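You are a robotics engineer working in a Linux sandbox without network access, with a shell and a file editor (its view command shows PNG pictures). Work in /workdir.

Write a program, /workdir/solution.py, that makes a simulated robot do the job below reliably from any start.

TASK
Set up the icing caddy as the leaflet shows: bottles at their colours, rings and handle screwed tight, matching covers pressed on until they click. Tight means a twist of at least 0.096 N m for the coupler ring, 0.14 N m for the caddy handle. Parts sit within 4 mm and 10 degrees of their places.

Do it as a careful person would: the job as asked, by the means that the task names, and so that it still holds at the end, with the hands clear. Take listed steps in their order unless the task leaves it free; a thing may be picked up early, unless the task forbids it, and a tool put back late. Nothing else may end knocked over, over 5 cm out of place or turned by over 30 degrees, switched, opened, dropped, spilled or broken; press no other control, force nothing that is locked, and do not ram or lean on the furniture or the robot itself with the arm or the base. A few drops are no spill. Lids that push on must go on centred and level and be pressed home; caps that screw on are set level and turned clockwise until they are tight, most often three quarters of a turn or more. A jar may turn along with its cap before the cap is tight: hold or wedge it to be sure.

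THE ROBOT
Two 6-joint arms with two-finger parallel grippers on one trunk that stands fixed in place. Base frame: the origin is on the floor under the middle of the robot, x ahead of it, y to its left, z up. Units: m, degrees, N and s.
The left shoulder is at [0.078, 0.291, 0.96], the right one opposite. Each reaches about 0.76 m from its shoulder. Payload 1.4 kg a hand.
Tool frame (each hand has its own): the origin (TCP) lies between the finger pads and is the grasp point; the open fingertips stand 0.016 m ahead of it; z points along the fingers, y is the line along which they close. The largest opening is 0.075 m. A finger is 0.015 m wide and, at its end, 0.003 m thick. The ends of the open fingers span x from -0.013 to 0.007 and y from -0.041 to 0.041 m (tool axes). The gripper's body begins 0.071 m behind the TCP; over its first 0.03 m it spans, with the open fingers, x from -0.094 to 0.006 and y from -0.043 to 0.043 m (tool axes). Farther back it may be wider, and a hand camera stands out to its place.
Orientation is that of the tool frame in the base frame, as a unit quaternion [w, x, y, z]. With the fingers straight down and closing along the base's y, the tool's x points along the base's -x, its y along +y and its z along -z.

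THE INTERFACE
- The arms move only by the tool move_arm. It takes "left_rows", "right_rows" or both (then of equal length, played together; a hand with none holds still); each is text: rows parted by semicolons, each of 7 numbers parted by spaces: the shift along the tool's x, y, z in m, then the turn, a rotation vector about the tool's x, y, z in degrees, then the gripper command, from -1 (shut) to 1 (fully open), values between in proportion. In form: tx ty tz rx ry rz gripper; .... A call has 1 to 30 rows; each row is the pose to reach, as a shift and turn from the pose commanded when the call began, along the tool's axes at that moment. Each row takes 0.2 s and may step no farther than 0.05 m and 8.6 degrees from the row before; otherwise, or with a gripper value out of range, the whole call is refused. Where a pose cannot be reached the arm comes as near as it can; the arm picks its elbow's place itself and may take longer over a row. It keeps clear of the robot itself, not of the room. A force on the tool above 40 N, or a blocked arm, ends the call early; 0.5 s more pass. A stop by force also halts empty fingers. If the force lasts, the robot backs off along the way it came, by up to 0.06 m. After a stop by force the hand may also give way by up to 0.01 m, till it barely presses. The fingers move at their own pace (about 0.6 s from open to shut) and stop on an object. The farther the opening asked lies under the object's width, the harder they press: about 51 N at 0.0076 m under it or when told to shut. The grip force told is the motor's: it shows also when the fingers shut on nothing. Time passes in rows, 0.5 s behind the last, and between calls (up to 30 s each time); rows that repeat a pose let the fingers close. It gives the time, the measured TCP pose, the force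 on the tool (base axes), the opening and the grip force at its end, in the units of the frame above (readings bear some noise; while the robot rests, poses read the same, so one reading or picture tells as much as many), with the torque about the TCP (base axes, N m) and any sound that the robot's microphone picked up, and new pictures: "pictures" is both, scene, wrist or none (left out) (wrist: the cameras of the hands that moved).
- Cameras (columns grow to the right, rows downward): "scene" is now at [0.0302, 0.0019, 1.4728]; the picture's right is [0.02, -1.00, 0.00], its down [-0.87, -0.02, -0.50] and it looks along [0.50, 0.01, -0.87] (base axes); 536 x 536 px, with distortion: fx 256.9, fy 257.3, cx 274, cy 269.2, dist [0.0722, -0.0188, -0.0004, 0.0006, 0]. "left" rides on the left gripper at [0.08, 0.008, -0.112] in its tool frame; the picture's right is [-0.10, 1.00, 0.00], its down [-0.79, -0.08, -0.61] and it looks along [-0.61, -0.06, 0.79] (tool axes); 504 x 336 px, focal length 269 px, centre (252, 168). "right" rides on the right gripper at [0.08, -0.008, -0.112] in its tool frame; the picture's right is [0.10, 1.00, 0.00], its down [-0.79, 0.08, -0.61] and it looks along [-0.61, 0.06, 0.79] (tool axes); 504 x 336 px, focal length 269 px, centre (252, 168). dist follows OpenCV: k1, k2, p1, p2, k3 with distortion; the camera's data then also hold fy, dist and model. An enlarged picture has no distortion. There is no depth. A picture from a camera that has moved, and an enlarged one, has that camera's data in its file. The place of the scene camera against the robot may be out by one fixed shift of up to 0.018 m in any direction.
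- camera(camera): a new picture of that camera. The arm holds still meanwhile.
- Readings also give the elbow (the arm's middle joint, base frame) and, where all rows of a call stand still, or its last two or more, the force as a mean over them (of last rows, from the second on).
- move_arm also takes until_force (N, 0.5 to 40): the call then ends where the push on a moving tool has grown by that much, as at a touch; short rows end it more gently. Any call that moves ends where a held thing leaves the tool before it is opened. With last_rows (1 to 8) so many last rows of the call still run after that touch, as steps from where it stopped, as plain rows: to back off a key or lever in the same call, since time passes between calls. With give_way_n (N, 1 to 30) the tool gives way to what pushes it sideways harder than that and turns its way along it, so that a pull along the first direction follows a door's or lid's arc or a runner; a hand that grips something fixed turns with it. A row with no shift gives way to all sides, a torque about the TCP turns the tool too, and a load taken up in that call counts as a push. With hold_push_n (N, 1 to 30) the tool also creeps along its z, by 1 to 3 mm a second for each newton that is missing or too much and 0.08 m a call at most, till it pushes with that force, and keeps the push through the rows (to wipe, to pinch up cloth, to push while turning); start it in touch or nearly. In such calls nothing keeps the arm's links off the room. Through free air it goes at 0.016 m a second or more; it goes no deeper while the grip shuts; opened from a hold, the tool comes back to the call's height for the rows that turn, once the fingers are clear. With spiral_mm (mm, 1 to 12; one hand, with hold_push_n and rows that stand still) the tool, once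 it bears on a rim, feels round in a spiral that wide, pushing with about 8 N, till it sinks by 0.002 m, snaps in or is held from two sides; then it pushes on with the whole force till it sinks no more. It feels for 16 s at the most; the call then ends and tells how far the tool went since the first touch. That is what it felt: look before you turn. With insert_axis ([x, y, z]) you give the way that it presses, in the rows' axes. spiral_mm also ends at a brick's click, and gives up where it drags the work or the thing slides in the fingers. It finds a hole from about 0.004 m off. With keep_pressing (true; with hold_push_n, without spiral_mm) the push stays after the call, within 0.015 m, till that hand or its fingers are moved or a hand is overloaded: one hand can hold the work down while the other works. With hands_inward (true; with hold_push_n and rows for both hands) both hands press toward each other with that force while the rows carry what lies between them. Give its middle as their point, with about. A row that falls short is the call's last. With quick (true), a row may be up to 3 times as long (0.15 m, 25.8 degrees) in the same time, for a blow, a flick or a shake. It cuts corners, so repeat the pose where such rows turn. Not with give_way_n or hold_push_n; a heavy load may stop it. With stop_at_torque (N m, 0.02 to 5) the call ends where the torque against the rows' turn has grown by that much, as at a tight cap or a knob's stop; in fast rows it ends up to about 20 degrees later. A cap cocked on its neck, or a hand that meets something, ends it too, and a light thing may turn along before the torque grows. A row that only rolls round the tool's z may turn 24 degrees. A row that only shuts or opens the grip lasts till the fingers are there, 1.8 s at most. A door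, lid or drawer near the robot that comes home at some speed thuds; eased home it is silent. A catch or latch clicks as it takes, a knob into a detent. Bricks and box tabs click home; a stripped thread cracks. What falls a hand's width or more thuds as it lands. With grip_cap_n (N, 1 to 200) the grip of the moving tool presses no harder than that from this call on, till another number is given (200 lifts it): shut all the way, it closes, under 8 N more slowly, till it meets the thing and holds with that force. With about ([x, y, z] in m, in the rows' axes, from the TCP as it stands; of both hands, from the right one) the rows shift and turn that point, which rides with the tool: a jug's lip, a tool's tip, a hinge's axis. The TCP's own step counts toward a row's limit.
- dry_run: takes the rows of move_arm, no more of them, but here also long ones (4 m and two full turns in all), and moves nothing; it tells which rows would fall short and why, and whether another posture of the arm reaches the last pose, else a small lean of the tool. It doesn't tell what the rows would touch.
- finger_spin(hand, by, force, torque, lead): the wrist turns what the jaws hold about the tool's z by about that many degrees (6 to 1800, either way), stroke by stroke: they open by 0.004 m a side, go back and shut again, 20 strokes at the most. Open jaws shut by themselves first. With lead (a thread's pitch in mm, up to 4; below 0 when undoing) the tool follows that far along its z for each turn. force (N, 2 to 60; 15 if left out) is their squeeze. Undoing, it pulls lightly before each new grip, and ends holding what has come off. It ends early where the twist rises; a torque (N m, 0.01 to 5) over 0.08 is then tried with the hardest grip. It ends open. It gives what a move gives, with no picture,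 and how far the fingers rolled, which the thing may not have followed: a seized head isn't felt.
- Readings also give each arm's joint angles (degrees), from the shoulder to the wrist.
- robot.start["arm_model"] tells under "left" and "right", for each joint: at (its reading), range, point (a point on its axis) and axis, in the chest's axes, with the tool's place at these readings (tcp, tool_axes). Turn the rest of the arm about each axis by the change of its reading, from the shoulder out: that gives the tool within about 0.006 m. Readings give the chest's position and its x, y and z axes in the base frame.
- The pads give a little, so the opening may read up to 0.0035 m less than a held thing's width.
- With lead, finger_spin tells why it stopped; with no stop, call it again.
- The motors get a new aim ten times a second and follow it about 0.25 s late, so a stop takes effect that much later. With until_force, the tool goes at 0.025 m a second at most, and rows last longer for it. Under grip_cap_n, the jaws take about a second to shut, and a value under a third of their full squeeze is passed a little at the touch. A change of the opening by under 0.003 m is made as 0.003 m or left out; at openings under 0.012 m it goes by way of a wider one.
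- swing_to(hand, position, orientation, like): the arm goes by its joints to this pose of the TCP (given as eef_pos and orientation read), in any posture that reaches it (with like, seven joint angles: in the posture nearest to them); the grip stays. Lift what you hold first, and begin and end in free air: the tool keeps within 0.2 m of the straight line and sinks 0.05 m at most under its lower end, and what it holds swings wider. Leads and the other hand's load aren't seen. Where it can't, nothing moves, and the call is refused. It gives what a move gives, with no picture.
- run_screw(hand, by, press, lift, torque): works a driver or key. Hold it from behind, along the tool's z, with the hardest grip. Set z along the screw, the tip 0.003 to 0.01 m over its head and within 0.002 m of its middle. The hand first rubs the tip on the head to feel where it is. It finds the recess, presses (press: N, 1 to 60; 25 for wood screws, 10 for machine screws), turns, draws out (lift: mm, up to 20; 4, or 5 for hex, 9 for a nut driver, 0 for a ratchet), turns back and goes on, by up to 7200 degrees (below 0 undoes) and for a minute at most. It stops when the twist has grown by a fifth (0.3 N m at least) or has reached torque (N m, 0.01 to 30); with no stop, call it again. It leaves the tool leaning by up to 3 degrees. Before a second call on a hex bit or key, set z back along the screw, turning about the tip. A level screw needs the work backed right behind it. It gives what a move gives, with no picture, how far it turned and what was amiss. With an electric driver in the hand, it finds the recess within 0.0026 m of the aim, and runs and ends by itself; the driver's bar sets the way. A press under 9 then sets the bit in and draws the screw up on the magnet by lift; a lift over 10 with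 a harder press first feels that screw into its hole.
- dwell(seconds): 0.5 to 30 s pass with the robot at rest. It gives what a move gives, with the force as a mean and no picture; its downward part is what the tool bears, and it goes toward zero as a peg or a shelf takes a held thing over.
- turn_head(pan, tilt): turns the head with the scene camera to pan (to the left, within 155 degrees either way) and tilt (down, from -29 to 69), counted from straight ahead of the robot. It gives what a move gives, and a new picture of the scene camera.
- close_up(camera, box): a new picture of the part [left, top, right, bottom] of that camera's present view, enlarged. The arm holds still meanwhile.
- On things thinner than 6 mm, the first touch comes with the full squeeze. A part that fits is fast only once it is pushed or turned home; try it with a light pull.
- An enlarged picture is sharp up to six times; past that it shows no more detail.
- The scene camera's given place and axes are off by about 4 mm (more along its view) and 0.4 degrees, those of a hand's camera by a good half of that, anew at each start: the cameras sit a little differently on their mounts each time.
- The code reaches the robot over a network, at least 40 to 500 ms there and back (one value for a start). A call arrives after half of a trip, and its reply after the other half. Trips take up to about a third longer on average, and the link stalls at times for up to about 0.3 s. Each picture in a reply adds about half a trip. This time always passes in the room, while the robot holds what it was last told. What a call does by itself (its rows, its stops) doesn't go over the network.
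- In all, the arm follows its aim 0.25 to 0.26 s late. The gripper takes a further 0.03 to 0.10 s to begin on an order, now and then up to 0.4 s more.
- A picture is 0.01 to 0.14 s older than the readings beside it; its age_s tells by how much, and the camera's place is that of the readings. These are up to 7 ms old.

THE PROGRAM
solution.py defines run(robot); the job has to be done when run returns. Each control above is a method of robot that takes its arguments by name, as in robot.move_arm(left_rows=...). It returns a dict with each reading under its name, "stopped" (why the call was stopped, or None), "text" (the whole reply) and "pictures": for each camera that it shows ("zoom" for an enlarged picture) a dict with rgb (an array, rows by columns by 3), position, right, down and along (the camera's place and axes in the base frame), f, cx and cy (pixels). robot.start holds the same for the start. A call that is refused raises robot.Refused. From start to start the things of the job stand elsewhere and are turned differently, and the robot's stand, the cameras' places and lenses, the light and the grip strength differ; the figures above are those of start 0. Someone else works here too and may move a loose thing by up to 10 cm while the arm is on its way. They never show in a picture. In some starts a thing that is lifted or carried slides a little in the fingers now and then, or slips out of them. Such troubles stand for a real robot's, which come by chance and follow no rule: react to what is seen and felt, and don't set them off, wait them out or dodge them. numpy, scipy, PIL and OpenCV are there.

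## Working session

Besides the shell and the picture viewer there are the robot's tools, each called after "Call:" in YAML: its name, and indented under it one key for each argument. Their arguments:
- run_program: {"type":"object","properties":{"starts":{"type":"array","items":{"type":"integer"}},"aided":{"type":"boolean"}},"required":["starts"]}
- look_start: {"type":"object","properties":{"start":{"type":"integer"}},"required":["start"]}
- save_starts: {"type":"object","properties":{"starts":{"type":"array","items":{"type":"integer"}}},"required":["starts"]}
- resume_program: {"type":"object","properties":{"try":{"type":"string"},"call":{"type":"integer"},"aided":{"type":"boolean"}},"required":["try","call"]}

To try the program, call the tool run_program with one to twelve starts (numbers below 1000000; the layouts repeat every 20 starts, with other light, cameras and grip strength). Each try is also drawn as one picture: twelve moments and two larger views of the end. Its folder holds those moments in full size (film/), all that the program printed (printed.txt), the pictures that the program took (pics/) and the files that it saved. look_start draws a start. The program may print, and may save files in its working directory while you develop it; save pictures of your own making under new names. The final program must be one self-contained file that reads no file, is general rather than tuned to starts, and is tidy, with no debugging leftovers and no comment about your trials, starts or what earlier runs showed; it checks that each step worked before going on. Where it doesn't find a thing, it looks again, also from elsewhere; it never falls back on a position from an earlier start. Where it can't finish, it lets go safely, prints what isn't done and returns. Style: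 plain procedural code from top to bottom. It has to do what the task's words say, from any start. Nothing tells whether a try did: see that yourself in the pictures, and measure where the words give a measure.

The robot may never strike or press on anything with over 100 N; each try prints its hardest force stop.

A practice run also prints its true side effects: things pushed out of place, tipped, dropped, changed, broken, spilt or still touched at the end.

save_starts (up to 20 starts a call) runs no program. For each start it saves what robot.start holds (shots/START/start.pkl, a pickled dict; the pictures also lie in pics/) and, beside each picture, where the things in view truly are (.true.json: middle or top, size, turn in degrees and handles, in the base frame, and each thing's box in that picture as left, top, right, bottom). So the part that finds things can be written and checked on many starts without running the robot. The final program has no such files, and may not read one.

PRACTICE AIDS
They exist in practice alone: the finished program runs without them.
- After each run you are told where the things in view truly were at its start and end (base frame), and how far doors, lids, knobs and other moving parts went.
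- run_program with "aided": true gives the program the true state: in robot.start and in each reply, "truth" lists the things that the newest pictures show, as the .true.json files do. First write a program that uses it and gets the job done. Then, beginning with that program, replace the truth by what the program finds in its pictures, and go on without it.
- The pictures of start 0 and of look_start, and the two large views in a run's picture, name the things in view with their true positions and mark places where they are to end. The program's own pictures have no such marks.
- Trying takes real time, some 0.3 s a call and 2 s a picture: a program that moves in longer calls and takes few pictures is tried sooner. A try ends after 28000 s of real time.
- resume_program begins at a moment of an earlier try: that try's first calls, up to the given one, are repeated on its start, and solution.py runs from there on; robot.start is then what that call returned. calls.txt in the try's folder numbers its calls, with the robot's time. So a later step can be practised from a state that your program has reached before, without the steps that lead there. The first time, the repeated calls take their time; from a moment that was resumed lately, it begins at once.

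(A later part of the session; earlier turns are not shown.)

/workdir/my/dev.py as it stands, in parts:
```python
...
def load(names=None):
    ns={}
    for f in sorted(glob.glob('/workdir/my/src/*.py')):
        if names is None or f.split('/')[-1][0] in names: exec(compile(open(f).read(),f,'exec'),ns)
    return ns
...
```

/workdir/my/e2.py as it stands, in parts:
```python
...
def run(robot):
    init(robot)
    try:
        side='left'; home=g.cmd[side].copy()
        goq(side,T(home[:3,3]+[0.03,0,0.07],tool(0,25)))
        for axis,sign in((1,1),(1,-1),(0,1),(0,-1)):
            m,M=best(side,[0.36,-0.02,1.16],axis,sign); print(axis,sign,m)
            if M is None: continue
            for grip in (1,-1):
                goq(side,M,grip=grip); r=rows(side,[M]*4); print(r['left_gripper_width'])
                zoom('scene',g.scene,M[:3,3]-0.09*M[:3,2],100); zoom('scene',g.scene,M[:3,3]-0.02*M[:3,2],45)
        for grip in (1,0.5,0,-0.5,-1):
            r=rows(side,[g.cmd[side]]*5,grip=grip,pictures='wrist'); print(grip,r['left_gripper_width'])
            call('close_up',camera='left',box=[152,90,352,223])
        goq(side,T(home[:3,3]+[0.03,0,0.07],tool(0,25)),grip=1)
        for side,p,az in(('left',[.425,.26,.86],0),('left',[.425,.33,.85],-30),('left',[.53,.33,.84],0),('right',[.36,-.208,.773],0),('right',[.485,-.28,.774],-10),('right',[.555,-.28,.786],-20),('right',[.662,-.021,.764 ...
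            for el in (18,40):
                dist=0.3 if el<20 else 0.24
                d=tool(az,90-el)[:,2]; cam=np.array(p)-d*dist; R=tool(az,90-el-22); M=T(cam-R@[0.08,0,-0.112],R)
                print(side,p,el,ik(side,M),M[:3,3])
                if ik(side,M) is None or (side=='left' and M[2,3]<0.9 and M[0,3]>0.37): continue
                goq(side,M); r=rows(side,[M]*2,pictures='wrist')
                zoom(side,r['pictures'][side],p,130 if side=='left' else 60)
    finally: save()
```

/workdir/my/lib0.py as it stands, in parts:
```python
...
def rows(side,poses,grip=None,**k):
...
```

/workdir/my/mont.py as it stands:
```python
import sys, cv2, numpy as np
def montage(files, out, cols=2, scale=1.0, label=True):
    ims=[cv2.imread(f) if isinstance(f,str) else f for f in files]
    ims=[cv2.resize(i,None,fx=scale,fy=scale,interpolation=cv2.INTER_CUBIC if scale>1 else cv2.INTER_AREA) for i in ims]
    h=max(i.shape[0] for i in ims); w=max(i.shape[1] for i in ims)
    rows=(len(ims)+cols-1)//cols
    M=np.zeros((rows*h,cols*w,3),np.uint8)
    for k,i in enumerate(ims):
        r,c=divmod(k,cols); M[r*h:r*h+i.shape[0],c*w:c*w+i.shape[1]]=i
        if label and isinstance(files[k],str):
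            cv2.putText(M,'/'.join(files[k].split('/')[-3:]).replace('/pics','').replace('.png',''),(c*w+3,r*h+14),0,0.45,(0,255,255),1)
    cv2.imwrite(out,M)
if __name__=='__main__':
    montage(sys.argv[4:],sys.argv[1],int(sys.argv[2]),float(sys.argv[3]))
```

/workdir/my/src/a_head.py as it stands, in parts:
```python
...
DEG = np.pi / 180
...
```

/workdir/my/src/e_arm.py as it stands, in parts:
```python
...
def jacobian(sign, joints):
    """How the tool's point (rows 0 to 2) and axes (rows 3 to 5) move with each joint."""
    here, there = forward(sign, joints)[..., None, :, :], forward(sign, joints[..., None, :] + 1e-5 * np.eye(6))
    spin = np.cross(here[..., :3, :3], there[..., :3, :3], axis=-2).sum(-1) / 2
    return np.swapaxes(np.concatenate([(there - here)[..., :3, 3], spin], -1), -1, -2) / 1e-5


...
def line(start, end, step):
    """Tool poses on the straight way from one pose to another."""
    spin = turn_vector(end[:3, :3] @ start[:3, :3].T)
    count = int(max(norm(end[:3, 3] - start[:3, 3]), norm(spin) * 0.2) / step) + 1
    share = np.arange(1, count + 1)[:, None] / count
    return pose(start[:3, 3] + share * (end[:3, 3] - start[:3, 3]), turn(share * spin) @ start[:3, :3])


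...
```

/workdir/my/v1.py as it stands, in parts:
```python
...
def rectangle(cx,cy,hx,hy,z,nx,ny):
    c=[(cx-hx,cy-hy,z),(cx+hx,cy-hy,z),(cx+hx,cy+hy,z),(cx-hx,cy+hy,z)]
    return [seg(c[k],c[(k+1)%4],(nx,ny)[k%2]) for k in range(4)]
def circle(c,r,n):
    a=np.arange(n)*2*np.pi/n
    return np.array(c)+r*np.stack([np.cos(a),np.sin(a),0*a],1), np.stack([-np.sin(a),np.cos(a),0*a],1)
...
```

Call:
run_program:
  starts: [19,7]
  aided: true

```text
start 19: the program ran to its end; ended at 758 s after 440 calls; force stops 0; side effects: none; picture: runs/013_start19/film.png
truly, at the start (base frame, m): red icing bottle middle [0.425, 0.13, 0.821], turned -90.0 degrees; icing tip middle [0.34, -0.154, 0.764], turned 102.0 degrees; yellow icing bottle middle [0.53, 0.21, 0.821], turned -90.0 degrees; icing tip middle [0.645, -0.077, 0.773], turned 92.0 degrees; green icing bottle middle [0.648, 0.122, 0.809], turned 80.0 degrees; icing tip middle [0.415, -0.27, 0.785], turned -90.0 degrees; blue icing bottle middle [0.425, 0.21, 0.821], turned -90.0 degrees; icing tip middle [0.342, -0.266, 0.773], turned -134.0 degrees; coupler ring middle [0.485, -0.15, 0.774], turned -90.0 degrees; red tip cover middle [0.647, -0.247, 0.769], turned 118.0 degrees; coupler ring middle [0.505, -0.22, 0.774], turned 93.0 degrees; yellow tip cover middle [0.654, -0.188, 0.769], turned -109.0 degrees; coupler ring middle [0.485, -0.27, 0.774], turned -90.0 degrees; green tip cover middle [0.555, -0.33, 0.786], turned -90.0 degrees; coupler ring middle [0.485, -0.33, 0.774], turned -90.0 degrees; blue tip cover middle [0.555, -0.21, 0.786], turned -90.0 degrees
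truly, at the end (base frame, m): red icing bottle middle [0.518, 0.022, 0.829], turned -90.0 degrees; icing tip middle [0.466, -0.208, 0.776], turned 128.0 degrees; yellow icing bottle middle [0.561, -0.062, 0.818], turned -95.0 degrees; icing tip middle [0.645, -0.077, 0.773], turned 92.0 degrees; green icing bottle middle [0.441, 0.05, 0.818], turned 35.0 degrees; icing tip middle [0.52, -0.065, 0.858], turned -46.0 degrees; blue icing bottle middle [0.434, -0.035, 0.823], turned 0.0 degrees; icing tip middle [0.517, 0.022, 0.893], turned -103.0 degrees; tip brush middle [0.407, -0.019, 0.828], turned -108.0 degrees; coupler ring middle [0.485, -0.15, 0.774], turned -90.0 degrees; red tip cover middle [0.647, -0.247, 0.769], turned 118.0 degrees; coupler ring middle [0.505, -0.22, 0.774], turned 93.0 degrees; yellow tip cover middle [0.654, -0.188, 0.769], turned -109.0 degrees; coupler ring middle [0.485, -0.27, 0.774], turned -90.0 degrees; green tip cover middle [0.555, -0.33, 0.786], turned -90.0 degrees; coupler ring middle [0.485, -0.33, 0.774], turned -90.0 degrees
[ 0.18 -1.68 -0.55]
[347]   reach 0 [-2.54 -0.37 -1.07] 0.4
[351]   reach 3 [-1.68 -0.8   0.4 ] 0.36
[352]   width 22.6 23.6
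[355]   held 0.73 58 1 [-2.24  0.22  1.25] [-0.09  1.09  0.13]
[356]   reach 0 [-1.6  -0.01 -0.81] 0.45
[357]   put [-2.02 -0.1  -2.43]
[362] check handle 0.42
[370] search tip 0.35 False
[370] PLAN tip right 70 6.9 1 [-41.  30. 135.  21.  53.  80.] [ 44.  18. 133. -42. 104.   5.]
[373]   loose tip 0.58 88 [ 0.59 -7.15 -1.98] [-2.49  1.73 -0.16]
[374]   reach 0 [-0.63  1.   -0.48] 0.48
[378]   reach 3 [-1.07  0.39 -0.56] 0.15
[379]   width 21.6 23.6
[384]   reach 1 [-1.14  0.27 -1.96] 0.42
[385]   held 0.54 96 1 [-0.02 -0.52  0.79] [ 0.24  0.04 -0.35]
[385]   seat 0.26 81 [-0.39 -1.49  2.72] [-0.08 -0.07  0.  ]
[388]   reach 2 [-0.53 -0.44 -0.16] 0.31
[389]   held 0.54 100 1 [ 0.07 -0.11 -0.15] [ 0.05  0.21 -0.07]
[389]   seat 0.32 86 [-1.4   0.31  0.97] [-0.04  0.07  0.  ]
[392]   reach 2 [-0.15  0.4   0.47] 0.12
[393]   lower 3.0 0 [-1.48 -1.72 -0.06] [-0.1 -0.1  1.3]
[394]   lower 0.0 0 [-1.48 -1.09 -4.18] [-0.9  0.8  0.5]
[395]   lower -4.7 3 [ -2.64  -3.61 -13.33] [0.2 0.7 2.1]
[396]   held 0.61 65 7 [-1.65  1.08  3.67] [-0.07  4.62 -0.56]
[396]   seat 0.35 56 [ 0.16 -0.66 -0.67] [0.07 0.05 0.01]
[397]   lower -13.6 0 [  1.23   0.88 -10.46] [0.2 0.2 3. ]
=== CHECKPOINT 399 tip blue t 692
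[402] check handle 0.41
[410] search tip 0.45 (array([ 0.2 , -0.02,  0.78]), np.float64(104.0))
[410] PLAN tip left -60 13.0 1 [ 45.  28. 128.  12.  42. -53.] [ 63.  66.  49.  69. 149. -83.]
[413]   loose tip 0.63 92 [-0.8  -1.78  0.73] [-2.34  0.94  1.13]
[415]   reach 1 [-1.75  1.11 -0.79] 0.77
[419]   reach 3 [-1.17  1.46 -0.13] 0.4
[420]   width 22.6 23.6
[423]   reach 0 [-0.34 -1.12 -0.05] 0.84
[424]   held 0.51 61 1 [ 0.66  0.34 -0.27] [ 0.34 -0.36  0.74]
[424]   seat 0.26 52 [ 0.73 -0.38  0.11] [ 0.01 -0.01 -0.  ]
[428]   reach 3 [ 0.47 -1.39  1.83] 0.62
[429]   held 0.56 68 1 [ 0.19  0.13 -0.36] [0.46 0.06 0.87]
[429]   seat 0.21 47 [ 1.56 -0.22  0.34] [ 0.   -0.01 -0.  ]
[433]   reach 3 [ 0.52  0.42 -0.14] 0.22
[434]   lower 3.0 0 [-0.22  1.54  0.32] [ 0.3 -0.9  1.4]
[435]   lower 0.0 0 [-0.41  1.04 -0.35] [-0.5  4.   0. ]
[436]   lower -0.9 3 [-1.34  1.03 -9.78] [-1.3  4.9  1.1]
[437]   held 0.57 59 1 [-0.14  0.02 -0.27] [0.28 0.09 0.51]
[437]   seat 0.26 43 [-0.37 -0.13 -0.35] [ 0.05 -0.05  0.03]
[438]   lower -9.4 0 [ -0.96  -0.48 -11.81] [ 0.3 -2.5 -1. ]
=== CHECKPOINT 440 end None t 758
real time 1134 robot 913 calls 441 sim 757.5

start 7: the program ran to its end; ended at 532 s after 285 calls; force stops 1, the hardest at 40 N; side effects: none; picture: runs/013_start7/film.png
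truly, at the start (base frame, m): red icing bottle middle [0.353, 0.148, 0.809], turned -90.0 degrees; icing tip middle [0.437, -0.131, 0.785], turned -6.0 degrees; yellow icing bottle middle [0.53, 0.26, 0.821], turned -90.0 degrees; icing tip middle [0.322, -0.203, 0.773], turned -29.0 degrees; green icing bottle middle [0.53, 0.18, 0.821], turned -90.0 degrees; icing tip middle [0.685, -0.211, 0.764], turned -67.0 degrees; blue icing bottle middle [0.345, 0.218, 0.809], turned -175.0 degrees; icing tip middle [0.415, -0.28, 0.785], turned -90.0 degrees; tip brush middle [0.53, 0.33, 0.82], turned -90.0 degrees; coupler ring middle [0.485, -0.1, 0.774], turned -90.0 degrees; red tip cover middle [0.555, -0.22, 0.786], turned -90.0 degrees; coupler ring middle [0.485, -0.16, 0.774], turned -90.0 degrees; yellow tip cover middle [0.607, -0.125, 0.781], turned 0.0 degrees; coupler ring middle [0.44, -0.219, 0.774], turned 159.0 degrees; green tip cover middle [0.555, -0.28, 0.786], turned -90.0 degrees; coupler ring middle [0.485, -0.28, 0.774], turned -90.0 degrees
truly, at the end (base frame, m): red icing bottle middle [0.517, 0.072, 0.829], turned -90.0 degrees; icing tip middle [0.437, -0.131, 0.785], turned -6.0 degrees; yellow icing bottle middle [0.517, -0.013, 0.829], turned -90.0 degrees; icing tip middle [0.517, 0.072, 0.893], turned 0.0 degrees; green icing bottle middle [0.432, 0.073, 0.829], turned 180.0 degrees; icing tip middle [0.685, -0.211, 0.764], turned -67.0 degrees; blue icing bottle middle [0.432, -0.013, 0.829], turned 180.0 degrees; icing tip middle [0.445, -0.283, 0.785], turned -90.0 degrees; tip brush middle [0.407, 0.03, 0.828], turned -121.0 degrees; coupler ring middle [0.485, -0.1, 0.774], turned -90.0 degrees; red tip cover middle [0.555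, -0.22, 0.786], turned -90.0 degrees; coupler ring middle [0.485, -0.16, 0.774], turned -90.0 degrees; yellow tip cover middle [0.607, -0.125, 0.781], turned 0.0 degrees; coupler ring middle [0.44, -0.219, 0.774], turned 159.0 degrees; green tip cover middle [0.555, -0.28, 0.786], turned -90.0 degrees; coupler ring middle [0.485, -0.28, 0.774], turned -90.0 degrees
31]   held 0.58 191 1 [-0.68  0.08  0.54] [ 0.12  0.36 -0.01]
[231]   seat 0.69 122 [-0.83  0.7   0.77] [ 0.4   0.07 -0.07]
[235]   reach 3 [-0.62 -2.66 -1.75] 0.73
[236]   lower 16.0 0 [-1.21 -0.36 21.29] [ 1.2 -0.2  5.6]
[237]   lower 0.0 0 [-1.63  8.51  2.13] [-0.7  3.2  0.5]
[238]   lower 1.6 3 [-1.26  7.76  0.13] [-0.7  1.3 -1.8]
[239]   held 0.69 132 1 [-2.08 -0.03 -0.57] [ 0.09  3.09 -0.02]
[239]   seat 0.7 143 [-0.74 -2.4  -0.81] [ 0.18  0.22 -0.38]
[240]   lower 2.1 0 [-0.44  6.12  1.25] [ 2.7  4.  -2.5]
=== CHECKPOINT 242 tip red t 460
[247] PLAN tip left 30 5.0 1 [63. 57. 68. 23. 91.  2.] [26. 35. 79. 34. 88. -4.]
[250]   loose tip 0.73 91 [ 0.91 -3.68  0.42] [-0.09  0.16 -0.  ]
[251]   reach 0 [0.06 1.47 0.27] 0.24
[255]   reach 3 [-0.94  0.19 -0.87] 0.22
  [256] STOP stopped in row 1 (left hand): the force on the tool passed its limit at 40 N (the readings are from after the stop); the commanded pose is now the measured one []
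[256]   width 22.6 23.6
[260]   reach 0 [-0.89  0.32  0.27] 0.33
[261]   held 0.51 75 1 [-1.82  0.51 -1.83] [ 0.26  0.25 -0.18]
[261]   seat 0.62 130 [ 0.3  -0.36  0.24] [0.13 0.15 0.01]
[265]   reach 3 [ 1.49 -0.3   0.05] 0.46
[266]   held 0.51 66 1 [-1.04 -0.73 -1.95] [-0.02 -0.97  0.05]
[266]   seat 0.6 127 [-0.69 -0.34 -1.21] [ 0.14  0.22 -0.01]
[270]   reach 3 [-0.29  0.71 -0.64] 0.21
[271]   lower 3.0 0 [-0.35  0.94  5.65] [-0.4 -0.4  1.3]
[272]   lower 0.0 0 [-2.56  1.46 -1.52] [-0.9  0.   0.9]
[273]   lower -2.0 3 [ 0.16  1.87 -2.73] [-1.2  0.3  7.2]
[274]   held 0.77 48 1 [-0.93 -0.22 -0.55] [-0.12  1.24  0.08]
[274]   seat 0.65 86 [-0.09  1.12 -0.98] [0.04 0.07 0.02]
[275]   lower -0.7 0 [0.05 0.82 0.54] [ 3.5 -1.1  0.9]
=== CHECKPOINT 277 tip yellow t 518
[282] PLAN tip right 30 4.9 1 [  9.  20. 131.   3. 109.  35.] [33. 44. 65. 39. 91.  2.]
[285]   loose tip 0.29 90 [9.2  3.78 1.49] [ 0.03 -0.01  0.  ]
Traceback (most recent call last):
  File "solution.py", line 1375, in run
    try: _run(logged)
         ~~~~^^^^^^^^
  File "solution.py", line 1343, in run
    fit_part(kind, colour)
    ~~~~~~~~^^^^^^^^^^^^^^
  File "solution.py", line 1310, in fit_part
    pick(part, leg)
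    ~~~~^^^^^^^^^^^
  File "solution.py", line 1164, in pick
    tool = sight_loose(arm, part) @ leg.pick
           ~~~~~~~~~~~^^^^^^^^^^^
  File "solution.py", line 1142, in sight_loose
    raise Trouble(f"the {name(part)} is not where it was")
<run_path>.Trouble: the tip is not where it was

real time 793 robot 630 calls 286 sim 530.9
```

```bash
cd /workdir; ls runs/013_start19; cut -c1-170 runs/013_start19/printed.txt | head -125
```

```text
calls.txt
ck
dbg
film
film.png
log.pkl
pics
printed.txt
solution.py
[12] search red bottle 0.67 (array([0.43, 0.12, 0.78]), np.float64(0.0))
[12] search yellow bottle 0.7 (array([0.53, 0.2 , 0.78]), np.float64(0.0))
[12] search green bottle 0.68 (array([0.65, 0.11, 0.77]), np.float64(0.0))
[12] search blue bottle 0.67 (array([0.43, 0.2 , 0.78]), np.float64(0.0))
[12] search red cover 0.62 (array([ 0.65, -0.27,  0.78]), np.float64(86.0))
[12] search yellow cover 0.76 (array([ 0.65, -0.22,  0.78]), np.float64(89.0))
[12] search green cover 0.77 (array([ 0.55, -0.34,  0.78]), np.float64(0.0))
[12] search blue cover 0.74 (array([ 0.55, -0.22,  0.78]), np.float64(0.0))
[12] search handle 0.52 (array([0.43, 0.27, 0.78]), np.float64(0.0))
[12] search brush 0.6 (array([0.54, 0.27, 0.78]), np.float64(0.0))
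[12] search tip 0.69 (array([ 0.34, -0.27,  0.77]), np.float64(0.0))
[12] search tip 0.62 (array([ 0.41, -0.28,  0.78]), np.float64(0.0))
[12] search tip 0.51 (array([ 0.36, -0.16,  0.78]), np.float64(109.0))
[12] search tip 0.45 (array([ 0.64, -0.09,  0.77]), np.float64(0.0))
[12] search ring 0.61 (array([ 0.48, -0.16,  0.78]), np.float64(0.0))
[12] search ring 0.61 (array([ 0.5 , -0.23,  0.78]), np.float64(0.0))
[12] search ring 0.59 (array([ 0.48, -0.28,  0.78]), np.float64(0.0))
[12] search ring 0.59 (array([ 0.48, -0.34,  0.78]), np.float64(0.0))
=== CHECKPOINT 60 brush None t 144
[66] PLAN brush left 30 3.1 1 [ -1.  36.  93.  23.  75. -28.] [42. 32. 97. 20. 88. -3.]
[69]   loose brush 0.64 100 [-4.34 -1.95 -0.47] [ 0.13 -0.1  -0.  ]
[70]   reach 0 [ 0.3  -0.24 -0.39] 0.36
[74]   reach 3 [-1.53 -0.3   0.08] 0.34
[75]   width 9.0 9.6
[78]   reach 0 [-0.67  0.84 -0.94] 0.06
[79]   held 0.73 76 1 [ 0.24 -0.27  0.06] [-0.1   0.51  0.07]
[79]   seat 0.74 346 [ 1.12 -0.03  1.12] [-0.2   0.13  0.2 ]
[83]   reach 3 [-0.65 -0.76 -0.04] 0.45
[84]   held 0.72 76 1 [-0.41 -0.02  0.59] [-0.02  0.47  0.01]
[84]   seat 0.76 345 [ 0.2  -0.46  0.41] [-0.15  0.17  0.13]
[88]   reach 3 [-0.56  0.4  -1.27] 0.29
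[89]   lower 12.0 0 [ 0.18 -0.1  17.35] [0.4 0.8 5.8]
[90]   lower 0.0 0 [-1.12  0.26 -2.57] [0.7 0.1 2.8]
[91]   lower -3.1 3 [-1.41  0.38 -3.42] [ 1.1 -1.1  5.6]
[92]   held 0.79 45 1 [-0.33  0.03  0.38] [-0.06 -0.14  0.02]
[92]   seat 0.76 353 [ 0.63 -0.23  0.69] [-0.15  0.1   0.17]
[93]   lower -2.8 0 [-0.57 -0.55 -3.07] [-2.3  2.3  1.3]
=== CHECKPOINT 95 bottle red t 192
[102] PLAN red bottle left 40 3.1 1 [ 30.  18. 125.  -1. 111.  26.] [ 35.  43.  83.  18. 111.  28.]
[105]   loose red bottle 0.72 237 [ 1.93  0.7  -1.78] [ 0.07  0.34 -1.63]
[106]   reach 0 [-1.89  1.   -2.04] 0.58
[110]   reach 3 [-1.3   0.71 -2.6 ] 0.57
[111]   width 39.2 41.0
[117]   reach 3 [-2.02  2.07 -7.29] 1.08
[118]   held 0.55 178 1 [-1.05 -0.4   3.56] [ 0.13  2.05 -0.19]
[118]   seat 0.69 135 [ 0.84 -0.11  1.05] [ 0.03 -0.21  0.27]
[122]   reach 3 [-1.31  0.08 -2.85] 0.57
[123]   held 0.58 177 1 [-0.5  -0.16  0.6 ] [-0.21  1.03  0.01]
[123]   seat 0.68 146 [-0.03 -0.71  0.86] [-0.02 -0.08  0.22]
[127]   reach 3 [-1.58  0.48 -3.67] 0.54
[128]   lower 16.0 0 [ 0.19  0.87 19.68] [0.4 0.2 1.1]
[129]   lower 0.0 0 [ 2.98 -0.97 -1.85] [0.2 0.  1.6]
[130]   lower -2.3 3 [ 3.26  0.45 -2.69] [ 1.5 -1.8  2.6]
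[131]   held 0.63 118 1 [-2.    0.16  0.94] [-0.02 -2.74  0.21]
[131]   seat 0.72 165 [-0.67  0.77 -1.21] [0.   0.24 0.12]
[132]   lower -1.1 0 [ 6.59 -0.4  -1.14] [-1.5  1.1 -1.9]
=== CHECKPOINT 134 bottle yellow t 248
[141] PLAN yellow bottle left 40 3.6 1 [ 13.  30. 108.   1. 100.  12.] [ 43.  57.  56.  33. 115.  35.]
[144]   loose yellow bottle 0.65 165 [ 2.07  0.21 -3.39] [ 0.03  0.07 -2.82]
[145]   reach 0 [-1.74  0.41 -1.39] 0.52
[149]   reach 3 [0.55 0.4  1.71] 0.28
[150]   width 39.2 41.0
[156]   reach 3 [-1.28  0.6  -1.43] 0.4
[157]   held 0.57 185 1 [-1.94 -0.67  1.17] [-0.03  0.07 -0.02]
[157]   seat 0.65 63 [0.82 1.23 1.83] [-0.05 -0.26  0.16]
[158]   reach 0 [ 0.15 -0.09  0.15] 0.28
[159]   held 0.58 185 1 [-0.55 -0.12  0.79] [-0.13  0.57 -0.12]
[159]   seat 0.63 66 [0.73 1.79 1.17] [-0.12 -0.3   0.22]
[161]   reach 1 [-0.57 -0.01  0.09] 0.36
[162]   lower 16.0 0 [ 1.27  0.07 26.35] [-1.3 -0.4  5. ]
[163]   lower 0.0 0 [11.12 -0.86 21.54] [ 0.9 -1.1  6.7]
[164]   lower 21.0 3 [ 9.6  -2.33 20.85] [-0.9  1.6  2.8]
[165]   held 0.65 159 1 [2.14 0.07 0.96] [-0.08  3.99  0.39]
[165]   seat 0.66 55 [-1.74 -1.22 -1.62] [0.04 0.14 0.11]
[166]   lower 18.9 0 [ 4.23 -2.74 21.79] [ 3.8 -3.3  0.1]
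=== CHECKPOINT 168 bottle green t 301
[175] check tip 0.27
[181] search tip 0.33 False
[181] PLAN green bottle left 40 4.8 1 [18. 61. 55. 23. 97.  9.] [ 28.  35.  94.  27.  55. -55.]
[184]   loose green bottle 0.61 230 [ 4.68  0.97 -3.44] [ 0.33 -0.16 -2.11]
[185]   reach 0 [-1.04  0.65 -1.94] 0.32
[189]   reach 3 [-2.38  1.44 -3.29] 0.6
[190]   width 39.2 41.0
[196]   reach 3 [-2.37  1.43 -4.16] 0.89
[197]   held 0.51 214 7 [ 3.35 -1.16 -0.72] [ -0.14 -18.02  -0.14]
[197]   seat 0.71 123 [-0.1  -0.5   1.02] [-0.5   0.12  0.29]
[201]   reach 3 [-1.65  0.59 -1.33] 0.36
[202]   held 0.5 213 1 [-1.34  0.18  2.34] [ 0.19  2.35 -0.19]
[202]   seat 0.64 131 [-0.14 -1.74  1.3 ] [-0.4   0.1   0.06]
[206]   reach 3 [-0.79  0.32 -1.15] 0.31
[207]   lower 16.0 0 [-0.85  0.06 22.36] [ 0.9 -1.2  6.9]
[208]   lower 0.0 0 [ 2.26 -6.73 16.46] [ 0.2 -1.4  8.1]
[209]   lower 16.0 3 [ 0.33 -7.86 16.4 ] [-2.9  1.1  4.1]
[210]   held 0.55 203 7 [ 4.9  -0.55 -1.15] [-0.24  3.72  0.18]
[210]   seat 0.65 118 [-0.34 -0.07 -0.63] [-0.17 -0.01  0.35]
[211]   lower 15.7 0 [ 1.23 -0.53 17.56] [ 3.3 -2.1  1.1]
=== CHECKPOINT 213 bottle blue t 374
[224] search tip 0.32 False
[224] PLAN blue bottle right 60 4.2 1 [ 63.  64.  51.  22. 139.  41.] [ 16.  31. 109.  12.  33. -60.]
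[227]   loose blue bottle 0.66 173 [2.21 3.6  1.28] [ 0.   -0.02 -1.88]
[228]   reach 0 [-0.65  0.77  0.66] 0.34
[230]   reach 1 [ 0.17 -0.32 -0.71] 0.37
[231]   width 39.2 41.0
[237]   reach 3 [ 6.62  7.23 21.69] 4.68
[238]   held 0.63 169 1 [-0.3   0.44  1.35] [ 0.25 -1.12  0.27]
[238]   seat 0.42 34 [ 0.08 -0.75 -1.87] [-0.26  0.21 -0.06]
[242]   reach 3 [ 6.34  9.8  27.71] 5.68
[243]   held 0.65 165 1 [-0.05  0.06  0.07] [0.26 0.1  0.13]
[243]   seat 0.36 32 [ 1.29 -0.16 -1.75] [-0.2   0.08 -0.09]
[247]   reach 3 [ 5.55  9.82 27.27] 5.94
[248]   lower 16.0 0 [12.16 17.87 50.98] [-2.6 -3.2 11.5]
[249]   lower 0.0 0 [16.58 25.63 49.77] [-1.6 -3.  14.1]
[250]   lower 49.3 3 [-8.18 -4.08 39.88] [-0.7 -1.3 -2. ]
[251]   held 0.65 173 1 [-0.21 -0.17 -0.07] [ 0.2  -0.2   0.18]
[251]   seat 0.39 77 [ 0.5  -1.07  1.43] [ 0.14 -0.23 -0.32]
[252]   lower 39.9 0 [-5.44 -5.19 31.7 ] [-1.8 -0.1 -1.5]
=== CHECKPOINT 254 tip red t 460
[257] check handle 0.4
[265] search tip 0.35 False
[265] PLAN tip left 50 5.1 1 [64. 60. 72. -4. 93.  2.] [ 31.  29. 100.   0.  90.   0.]
[269]   loose tip 0.71 84 [ 1.35 -2.45  1.61] [0.05 0.01 0.  ]
[270]   reach 0 [-1.09  1.36 -0.82] 0.17
[274]   reach 3 [-0.94 -0.25 -1.22] 0.16
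[275]   width 22.8 23.6
[278]   reach 0 [-0.53  0.01 -0.59] 0.4
```

```bash
cd /workdir; d=runs/013_start19/dbg; python3 my/mont.py tmp/a.png 4 0.55 $d/0069* $d/0084* $d/0105* $d/0123* $d/0159* $d/0165* $d/0197* $d/0243* $d/0269* runs/013_start7/dbg/0250* runs/013_start7/dbg/0266* runs/013_start7/dbg/0274* 2>&1 | tail -1; python3 my/mont.py tmp/a.png 4 0.55 $(ls $d/{0069,0084,0105,0123,0159,0165,0197,0243,0269}*.jpg runs/013_start7/dbg/{0250,0266,0274}*.jpg)
```

```text
(no output)
```

View /workdir/tmp/a.png

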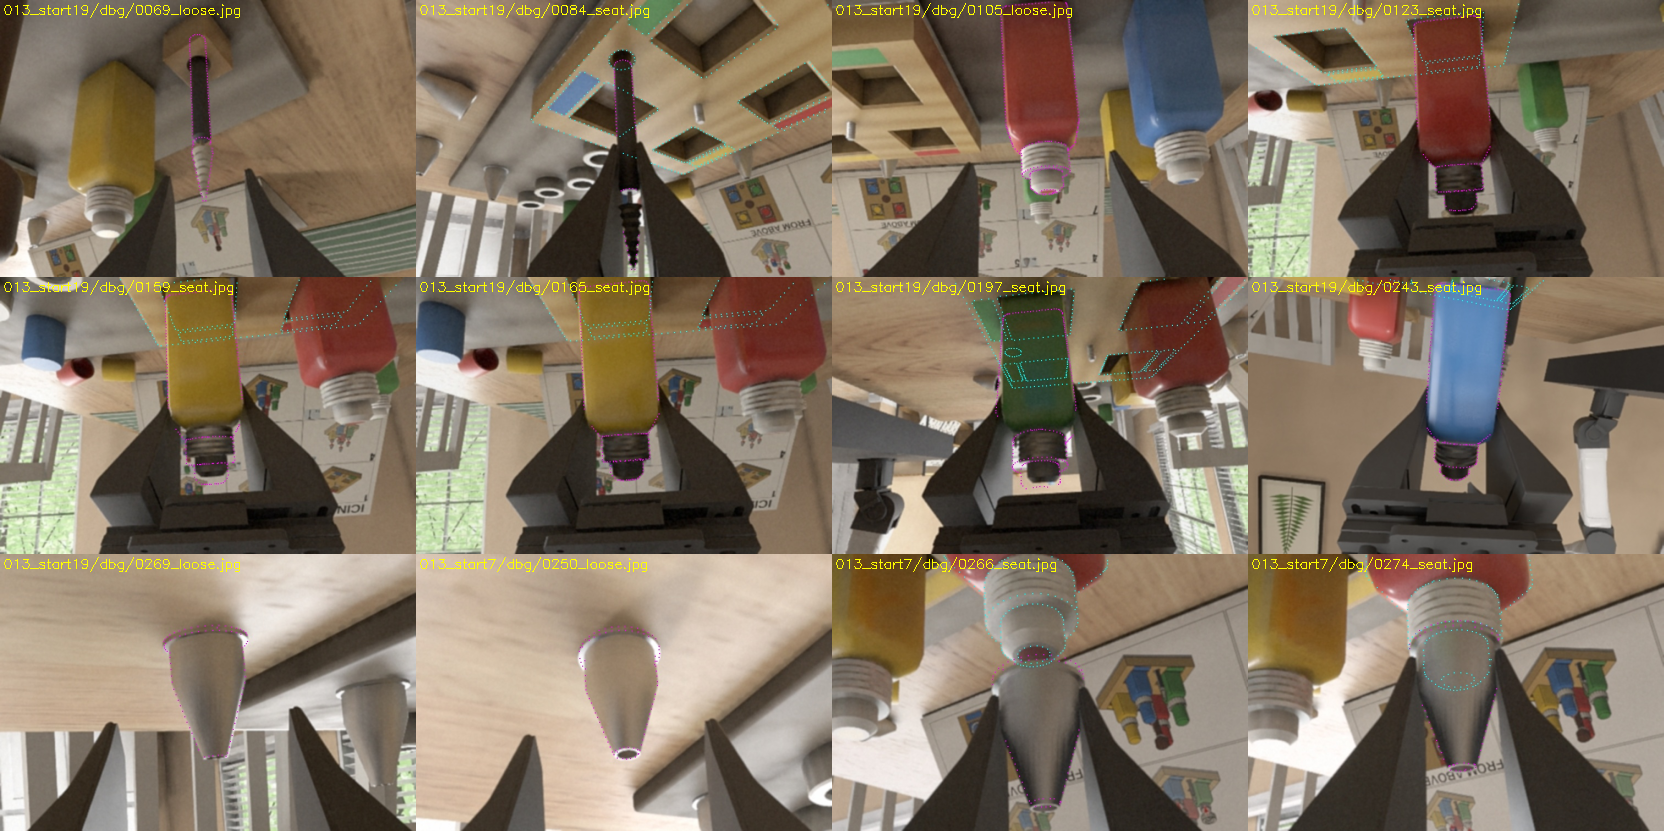

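```bash
cd /workdir; cat >> my/dev.py <<'E'
def moves(ns,L):
    """per move_arm call: index, side, motors before, aims of all rows, motors after, reply, kwargs"""
    g=ns; aim={s:g['read_tool'](L[0][2],s) for s in g['SIDES']}; q={s:g['solve'](g['SIDES'][s],aim[s])[0] for s in aim}; out=[]
    for i,(n,k,r) in enumerate(L):
        if 'refused' in r: continue
        if n=='move_arm':
            s='left' if 'left_rows' in k else 'right'; rows=np.array([x.split() for x in k[s+'_rows'].split(';')],float)
            T=aim[s]@g['pose'](rows[:,:3],g['turn'](rows[:,3:6]*np.pi/180)); a=g['solve'](g['SIDES'][s],T)[0]; a0=g['solve'](g['SIDES'][s],aim[s])[0]
            now=g['read_tool'](r,s); q1=g['solve'](g['SIDES'][s],now)[0]
            stop=bool(r['stopped']) or any('out of reach' in x for x in r)
            out.append(dict(i=i,side=s,q0=q[s],a0=a0,aims=a,q1=q1,r=r,k=k,stop=stop,grip=rows[-1,6])); aim[s]=now if stop else T[-1]; q[s]=q1
        if n=='swing_to':
            s=k['hand']; w,x,y,z=k['orientation']; aim[s]=g['pose'](k['position'],g['Rotation'].from_quat([x,y,z,w]).as_matrix()); q[s]=g['solve'](g['SIDES'][s],g['read_tool'](r,s))[0]
    return out
E
cat > my/t2.py <<'E'
from dev import *
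import matplotlib; matplotlib.use('Agg'); import matplotlib.pyplot as plt
ns=load('abcde'); globals().update({k:v for k,v in ns.items() if not k.startswith('__')})
fig,ax=plt.subplots(4,6,figsize=(20,11))
for ri,run in enumerate(('013_start19','013_start7')):
    L=pickle.load(open(f'../runs/{run}/log.pkl','rb')); M=[m for m in moves(ns,L) if not m['stop'] and m['side']=='left']
    for m in M:
        w=m['r']['left_gripper_width']; held=m['grip']<-.99 and w>.035
        col='r' if held else 'b'
        e=(m['aims'][-1]-m['q0'])/DEG; d=(m['q1']-m['q0'])/DEG; res=(m['aims'][-1]-m['q1'])/DEG
        for j in range(6):
            if len(m['aims'])<=3 and abs(e[j])<2: ax[2*ri,j].plot(e[j],d[j],col+'.',ms=4)
            last=(m['aims'][-1]-m['aims'][max(len(m['aims'])-5,0)])[j]/DEG
            if abs(last)>.6 and abs(d[j])>1: ax[2*ri+1,j].plot(jacobian(1,m['q1'])[2,j] if j else m['q1'][0],res[j],col+('^' if last>0 else 'v'),ms=4)
for a in ax.ravel(): a.grid()
for a in ax[1::2].ravel(): a.set_ylim(-1.6,1.6)
for a in ax[0::2].ravel(): a.set_ylim(-.8,.8)
plt.tight_layout(); plt.savefig('../tmp/a.png',dpi=80)
E
cd my; python3 t2.py
```

```text
Traceback (most recent call last):
  File "/workdir/my/t2.py", line 2, in <module>
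    import matplotlib; matplotlib.use('Agg'); import matplotlib.pyplot as plt
    ^^^^^^^^^^^^^^^^^
ModuleNotFoundError: No module named 'matplotlib'
```

View /workdir/tmp/a.png

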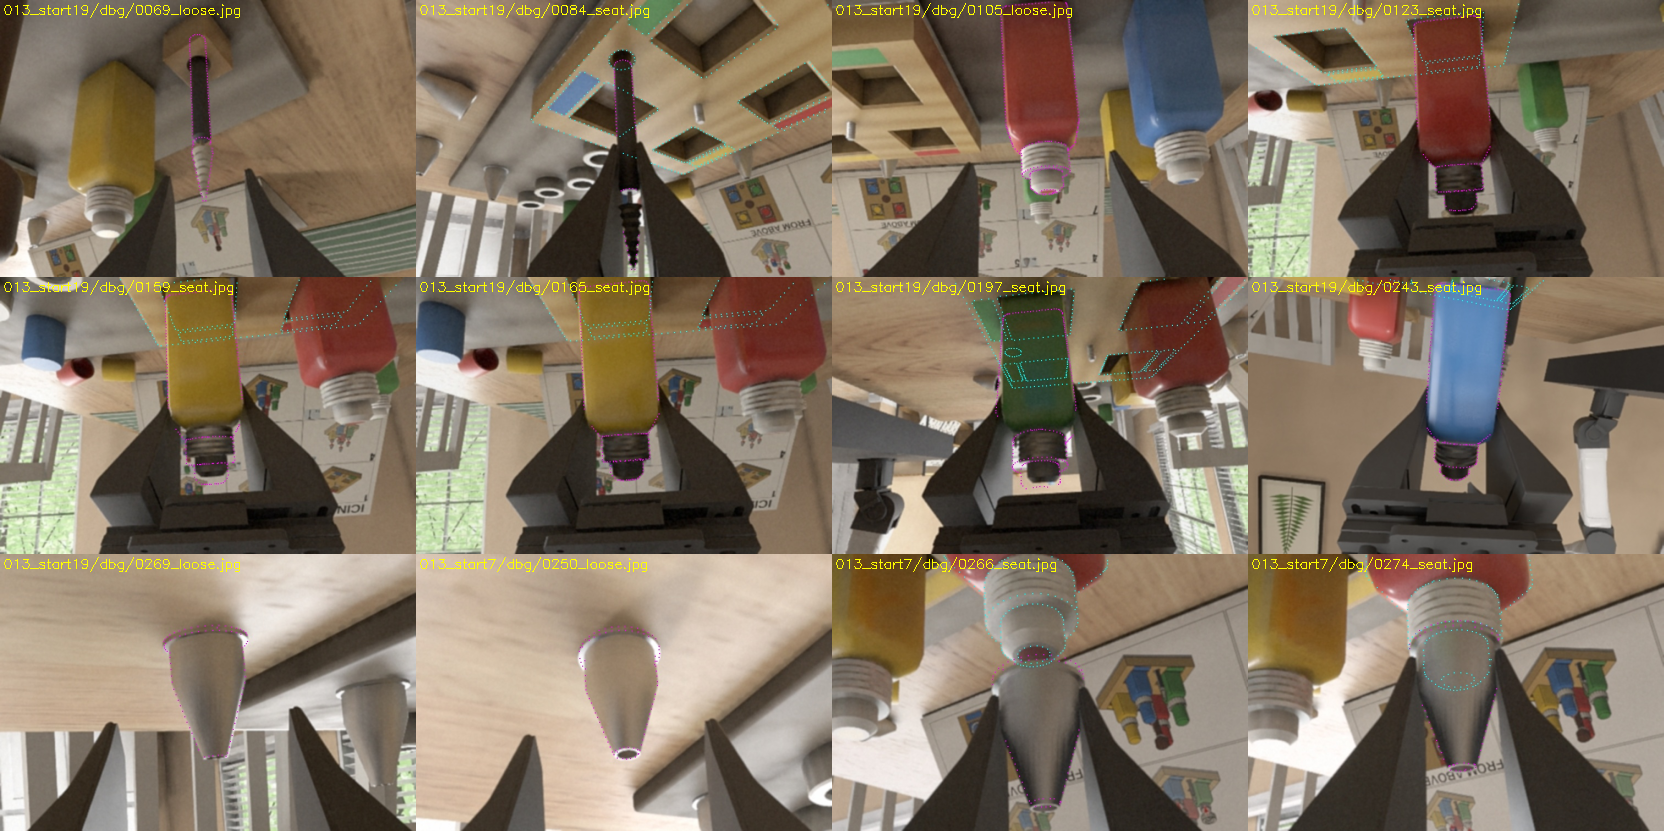

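```bash
cd /workdir; cat >> my/dev.py <<'E'
class Plot:
    def __init__(s,xl,yl,title='',w=270,h=230,gx=None,gy=None):
        s.im=np.full((h,w,3),255,np.uint8); s.xl,s.yl=xl,yl
        for v in np.arange(np.ceil(xl[0]/gx)*gx,xl[1],gx) if gx else []: cv2.line(s.im,s.px(v,yl[0]),s.px(v,yl[1]),(120,)*3 if abs(v)<1e-9 else (220,)*3)
        for v in np.arange(np.ceil(yl[0]/gy)*gy,yl[1],gy) if gy else []: cv2.line(s.im,s.px(xl[0],v),s.px(xl[1],v),(120,)*3 if abs(v)<1e-9 else (220,)*3)
        cv2.putText(s.im,title,(3,12),0,.4,(0,0,0)); cv2.rectangle(s.im,(0,0),(w-1,h-1),(0,0,0))
    def px(s,x,y): return int((x-s.xl[0])/(s.xl[1]-s.xl[0])*s.im.shape[1]),int((s.yl[1]-y)/(s.yl[1]-s.yl[0])*s.im.shape[0])
    def dot(s,x,y,c=(255,0,0),r=2): cv2.circle(s.im,s.px(x,y),r,c,-1)
E
cat > my/t2.py <<'E'
from dev import *
ns=load('abcde'); globals().update({k:v for k,v in ns.items() if not k.startswith('__')})
P=[]
for ri,run in enumerate(('013_start19','013_start7')):
    A=[Plot((-2,2),(-.8,.8),f'J{j+1} dq vs aim-q0 (.5/.2)',gx=.5,gy=.2) for j in range(6)]; B=[Plot((-.7,.7) if j else (-.5,1.3),(-1.6,1.6),'resid vs lever (.2/.4)',gx=.2,gy=.4) for j in range(6)]; P+=A+B
    L=pickle.load(open(f'../runs/{run}/log.pkl','rb')); M=[m for m in moves(ns,L) if not m['stop'] and m['side']=='left']
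    for m in M:
        w=m['r']['left_gripper_width']; held=m['grip']<-.99 and w>.035
        col=(0,0,255) if held else (255,0,0)
        e=(m['aims'][-1]-m['q0'])/DEG; d=(m['q1']-m['q0'])/DEG; res=(m['aims'][-1]-m['q1'])/DEG
        for j in range(6):
            if len(m['aims'])<=3 and abs(e[j])<2: A[j].dot(e[j],d[j],col)
            last=(m['aims'][-1]-m['aims'][max(len(m['aims'])-5,0)])[j]/DEG
            if abs(last)>.6 and abs(d[j])>1: B[j].dot(jacobian(1,m['q1'])[2,j] if j else m['q1'][0],res[j],col if last>0 else (0,160,255) if held else (0,170,0))
montage([p.im for p in P],'../tmp/a.png',6)
E
cd my; python3 t2.py
```

```text
(no output)
```

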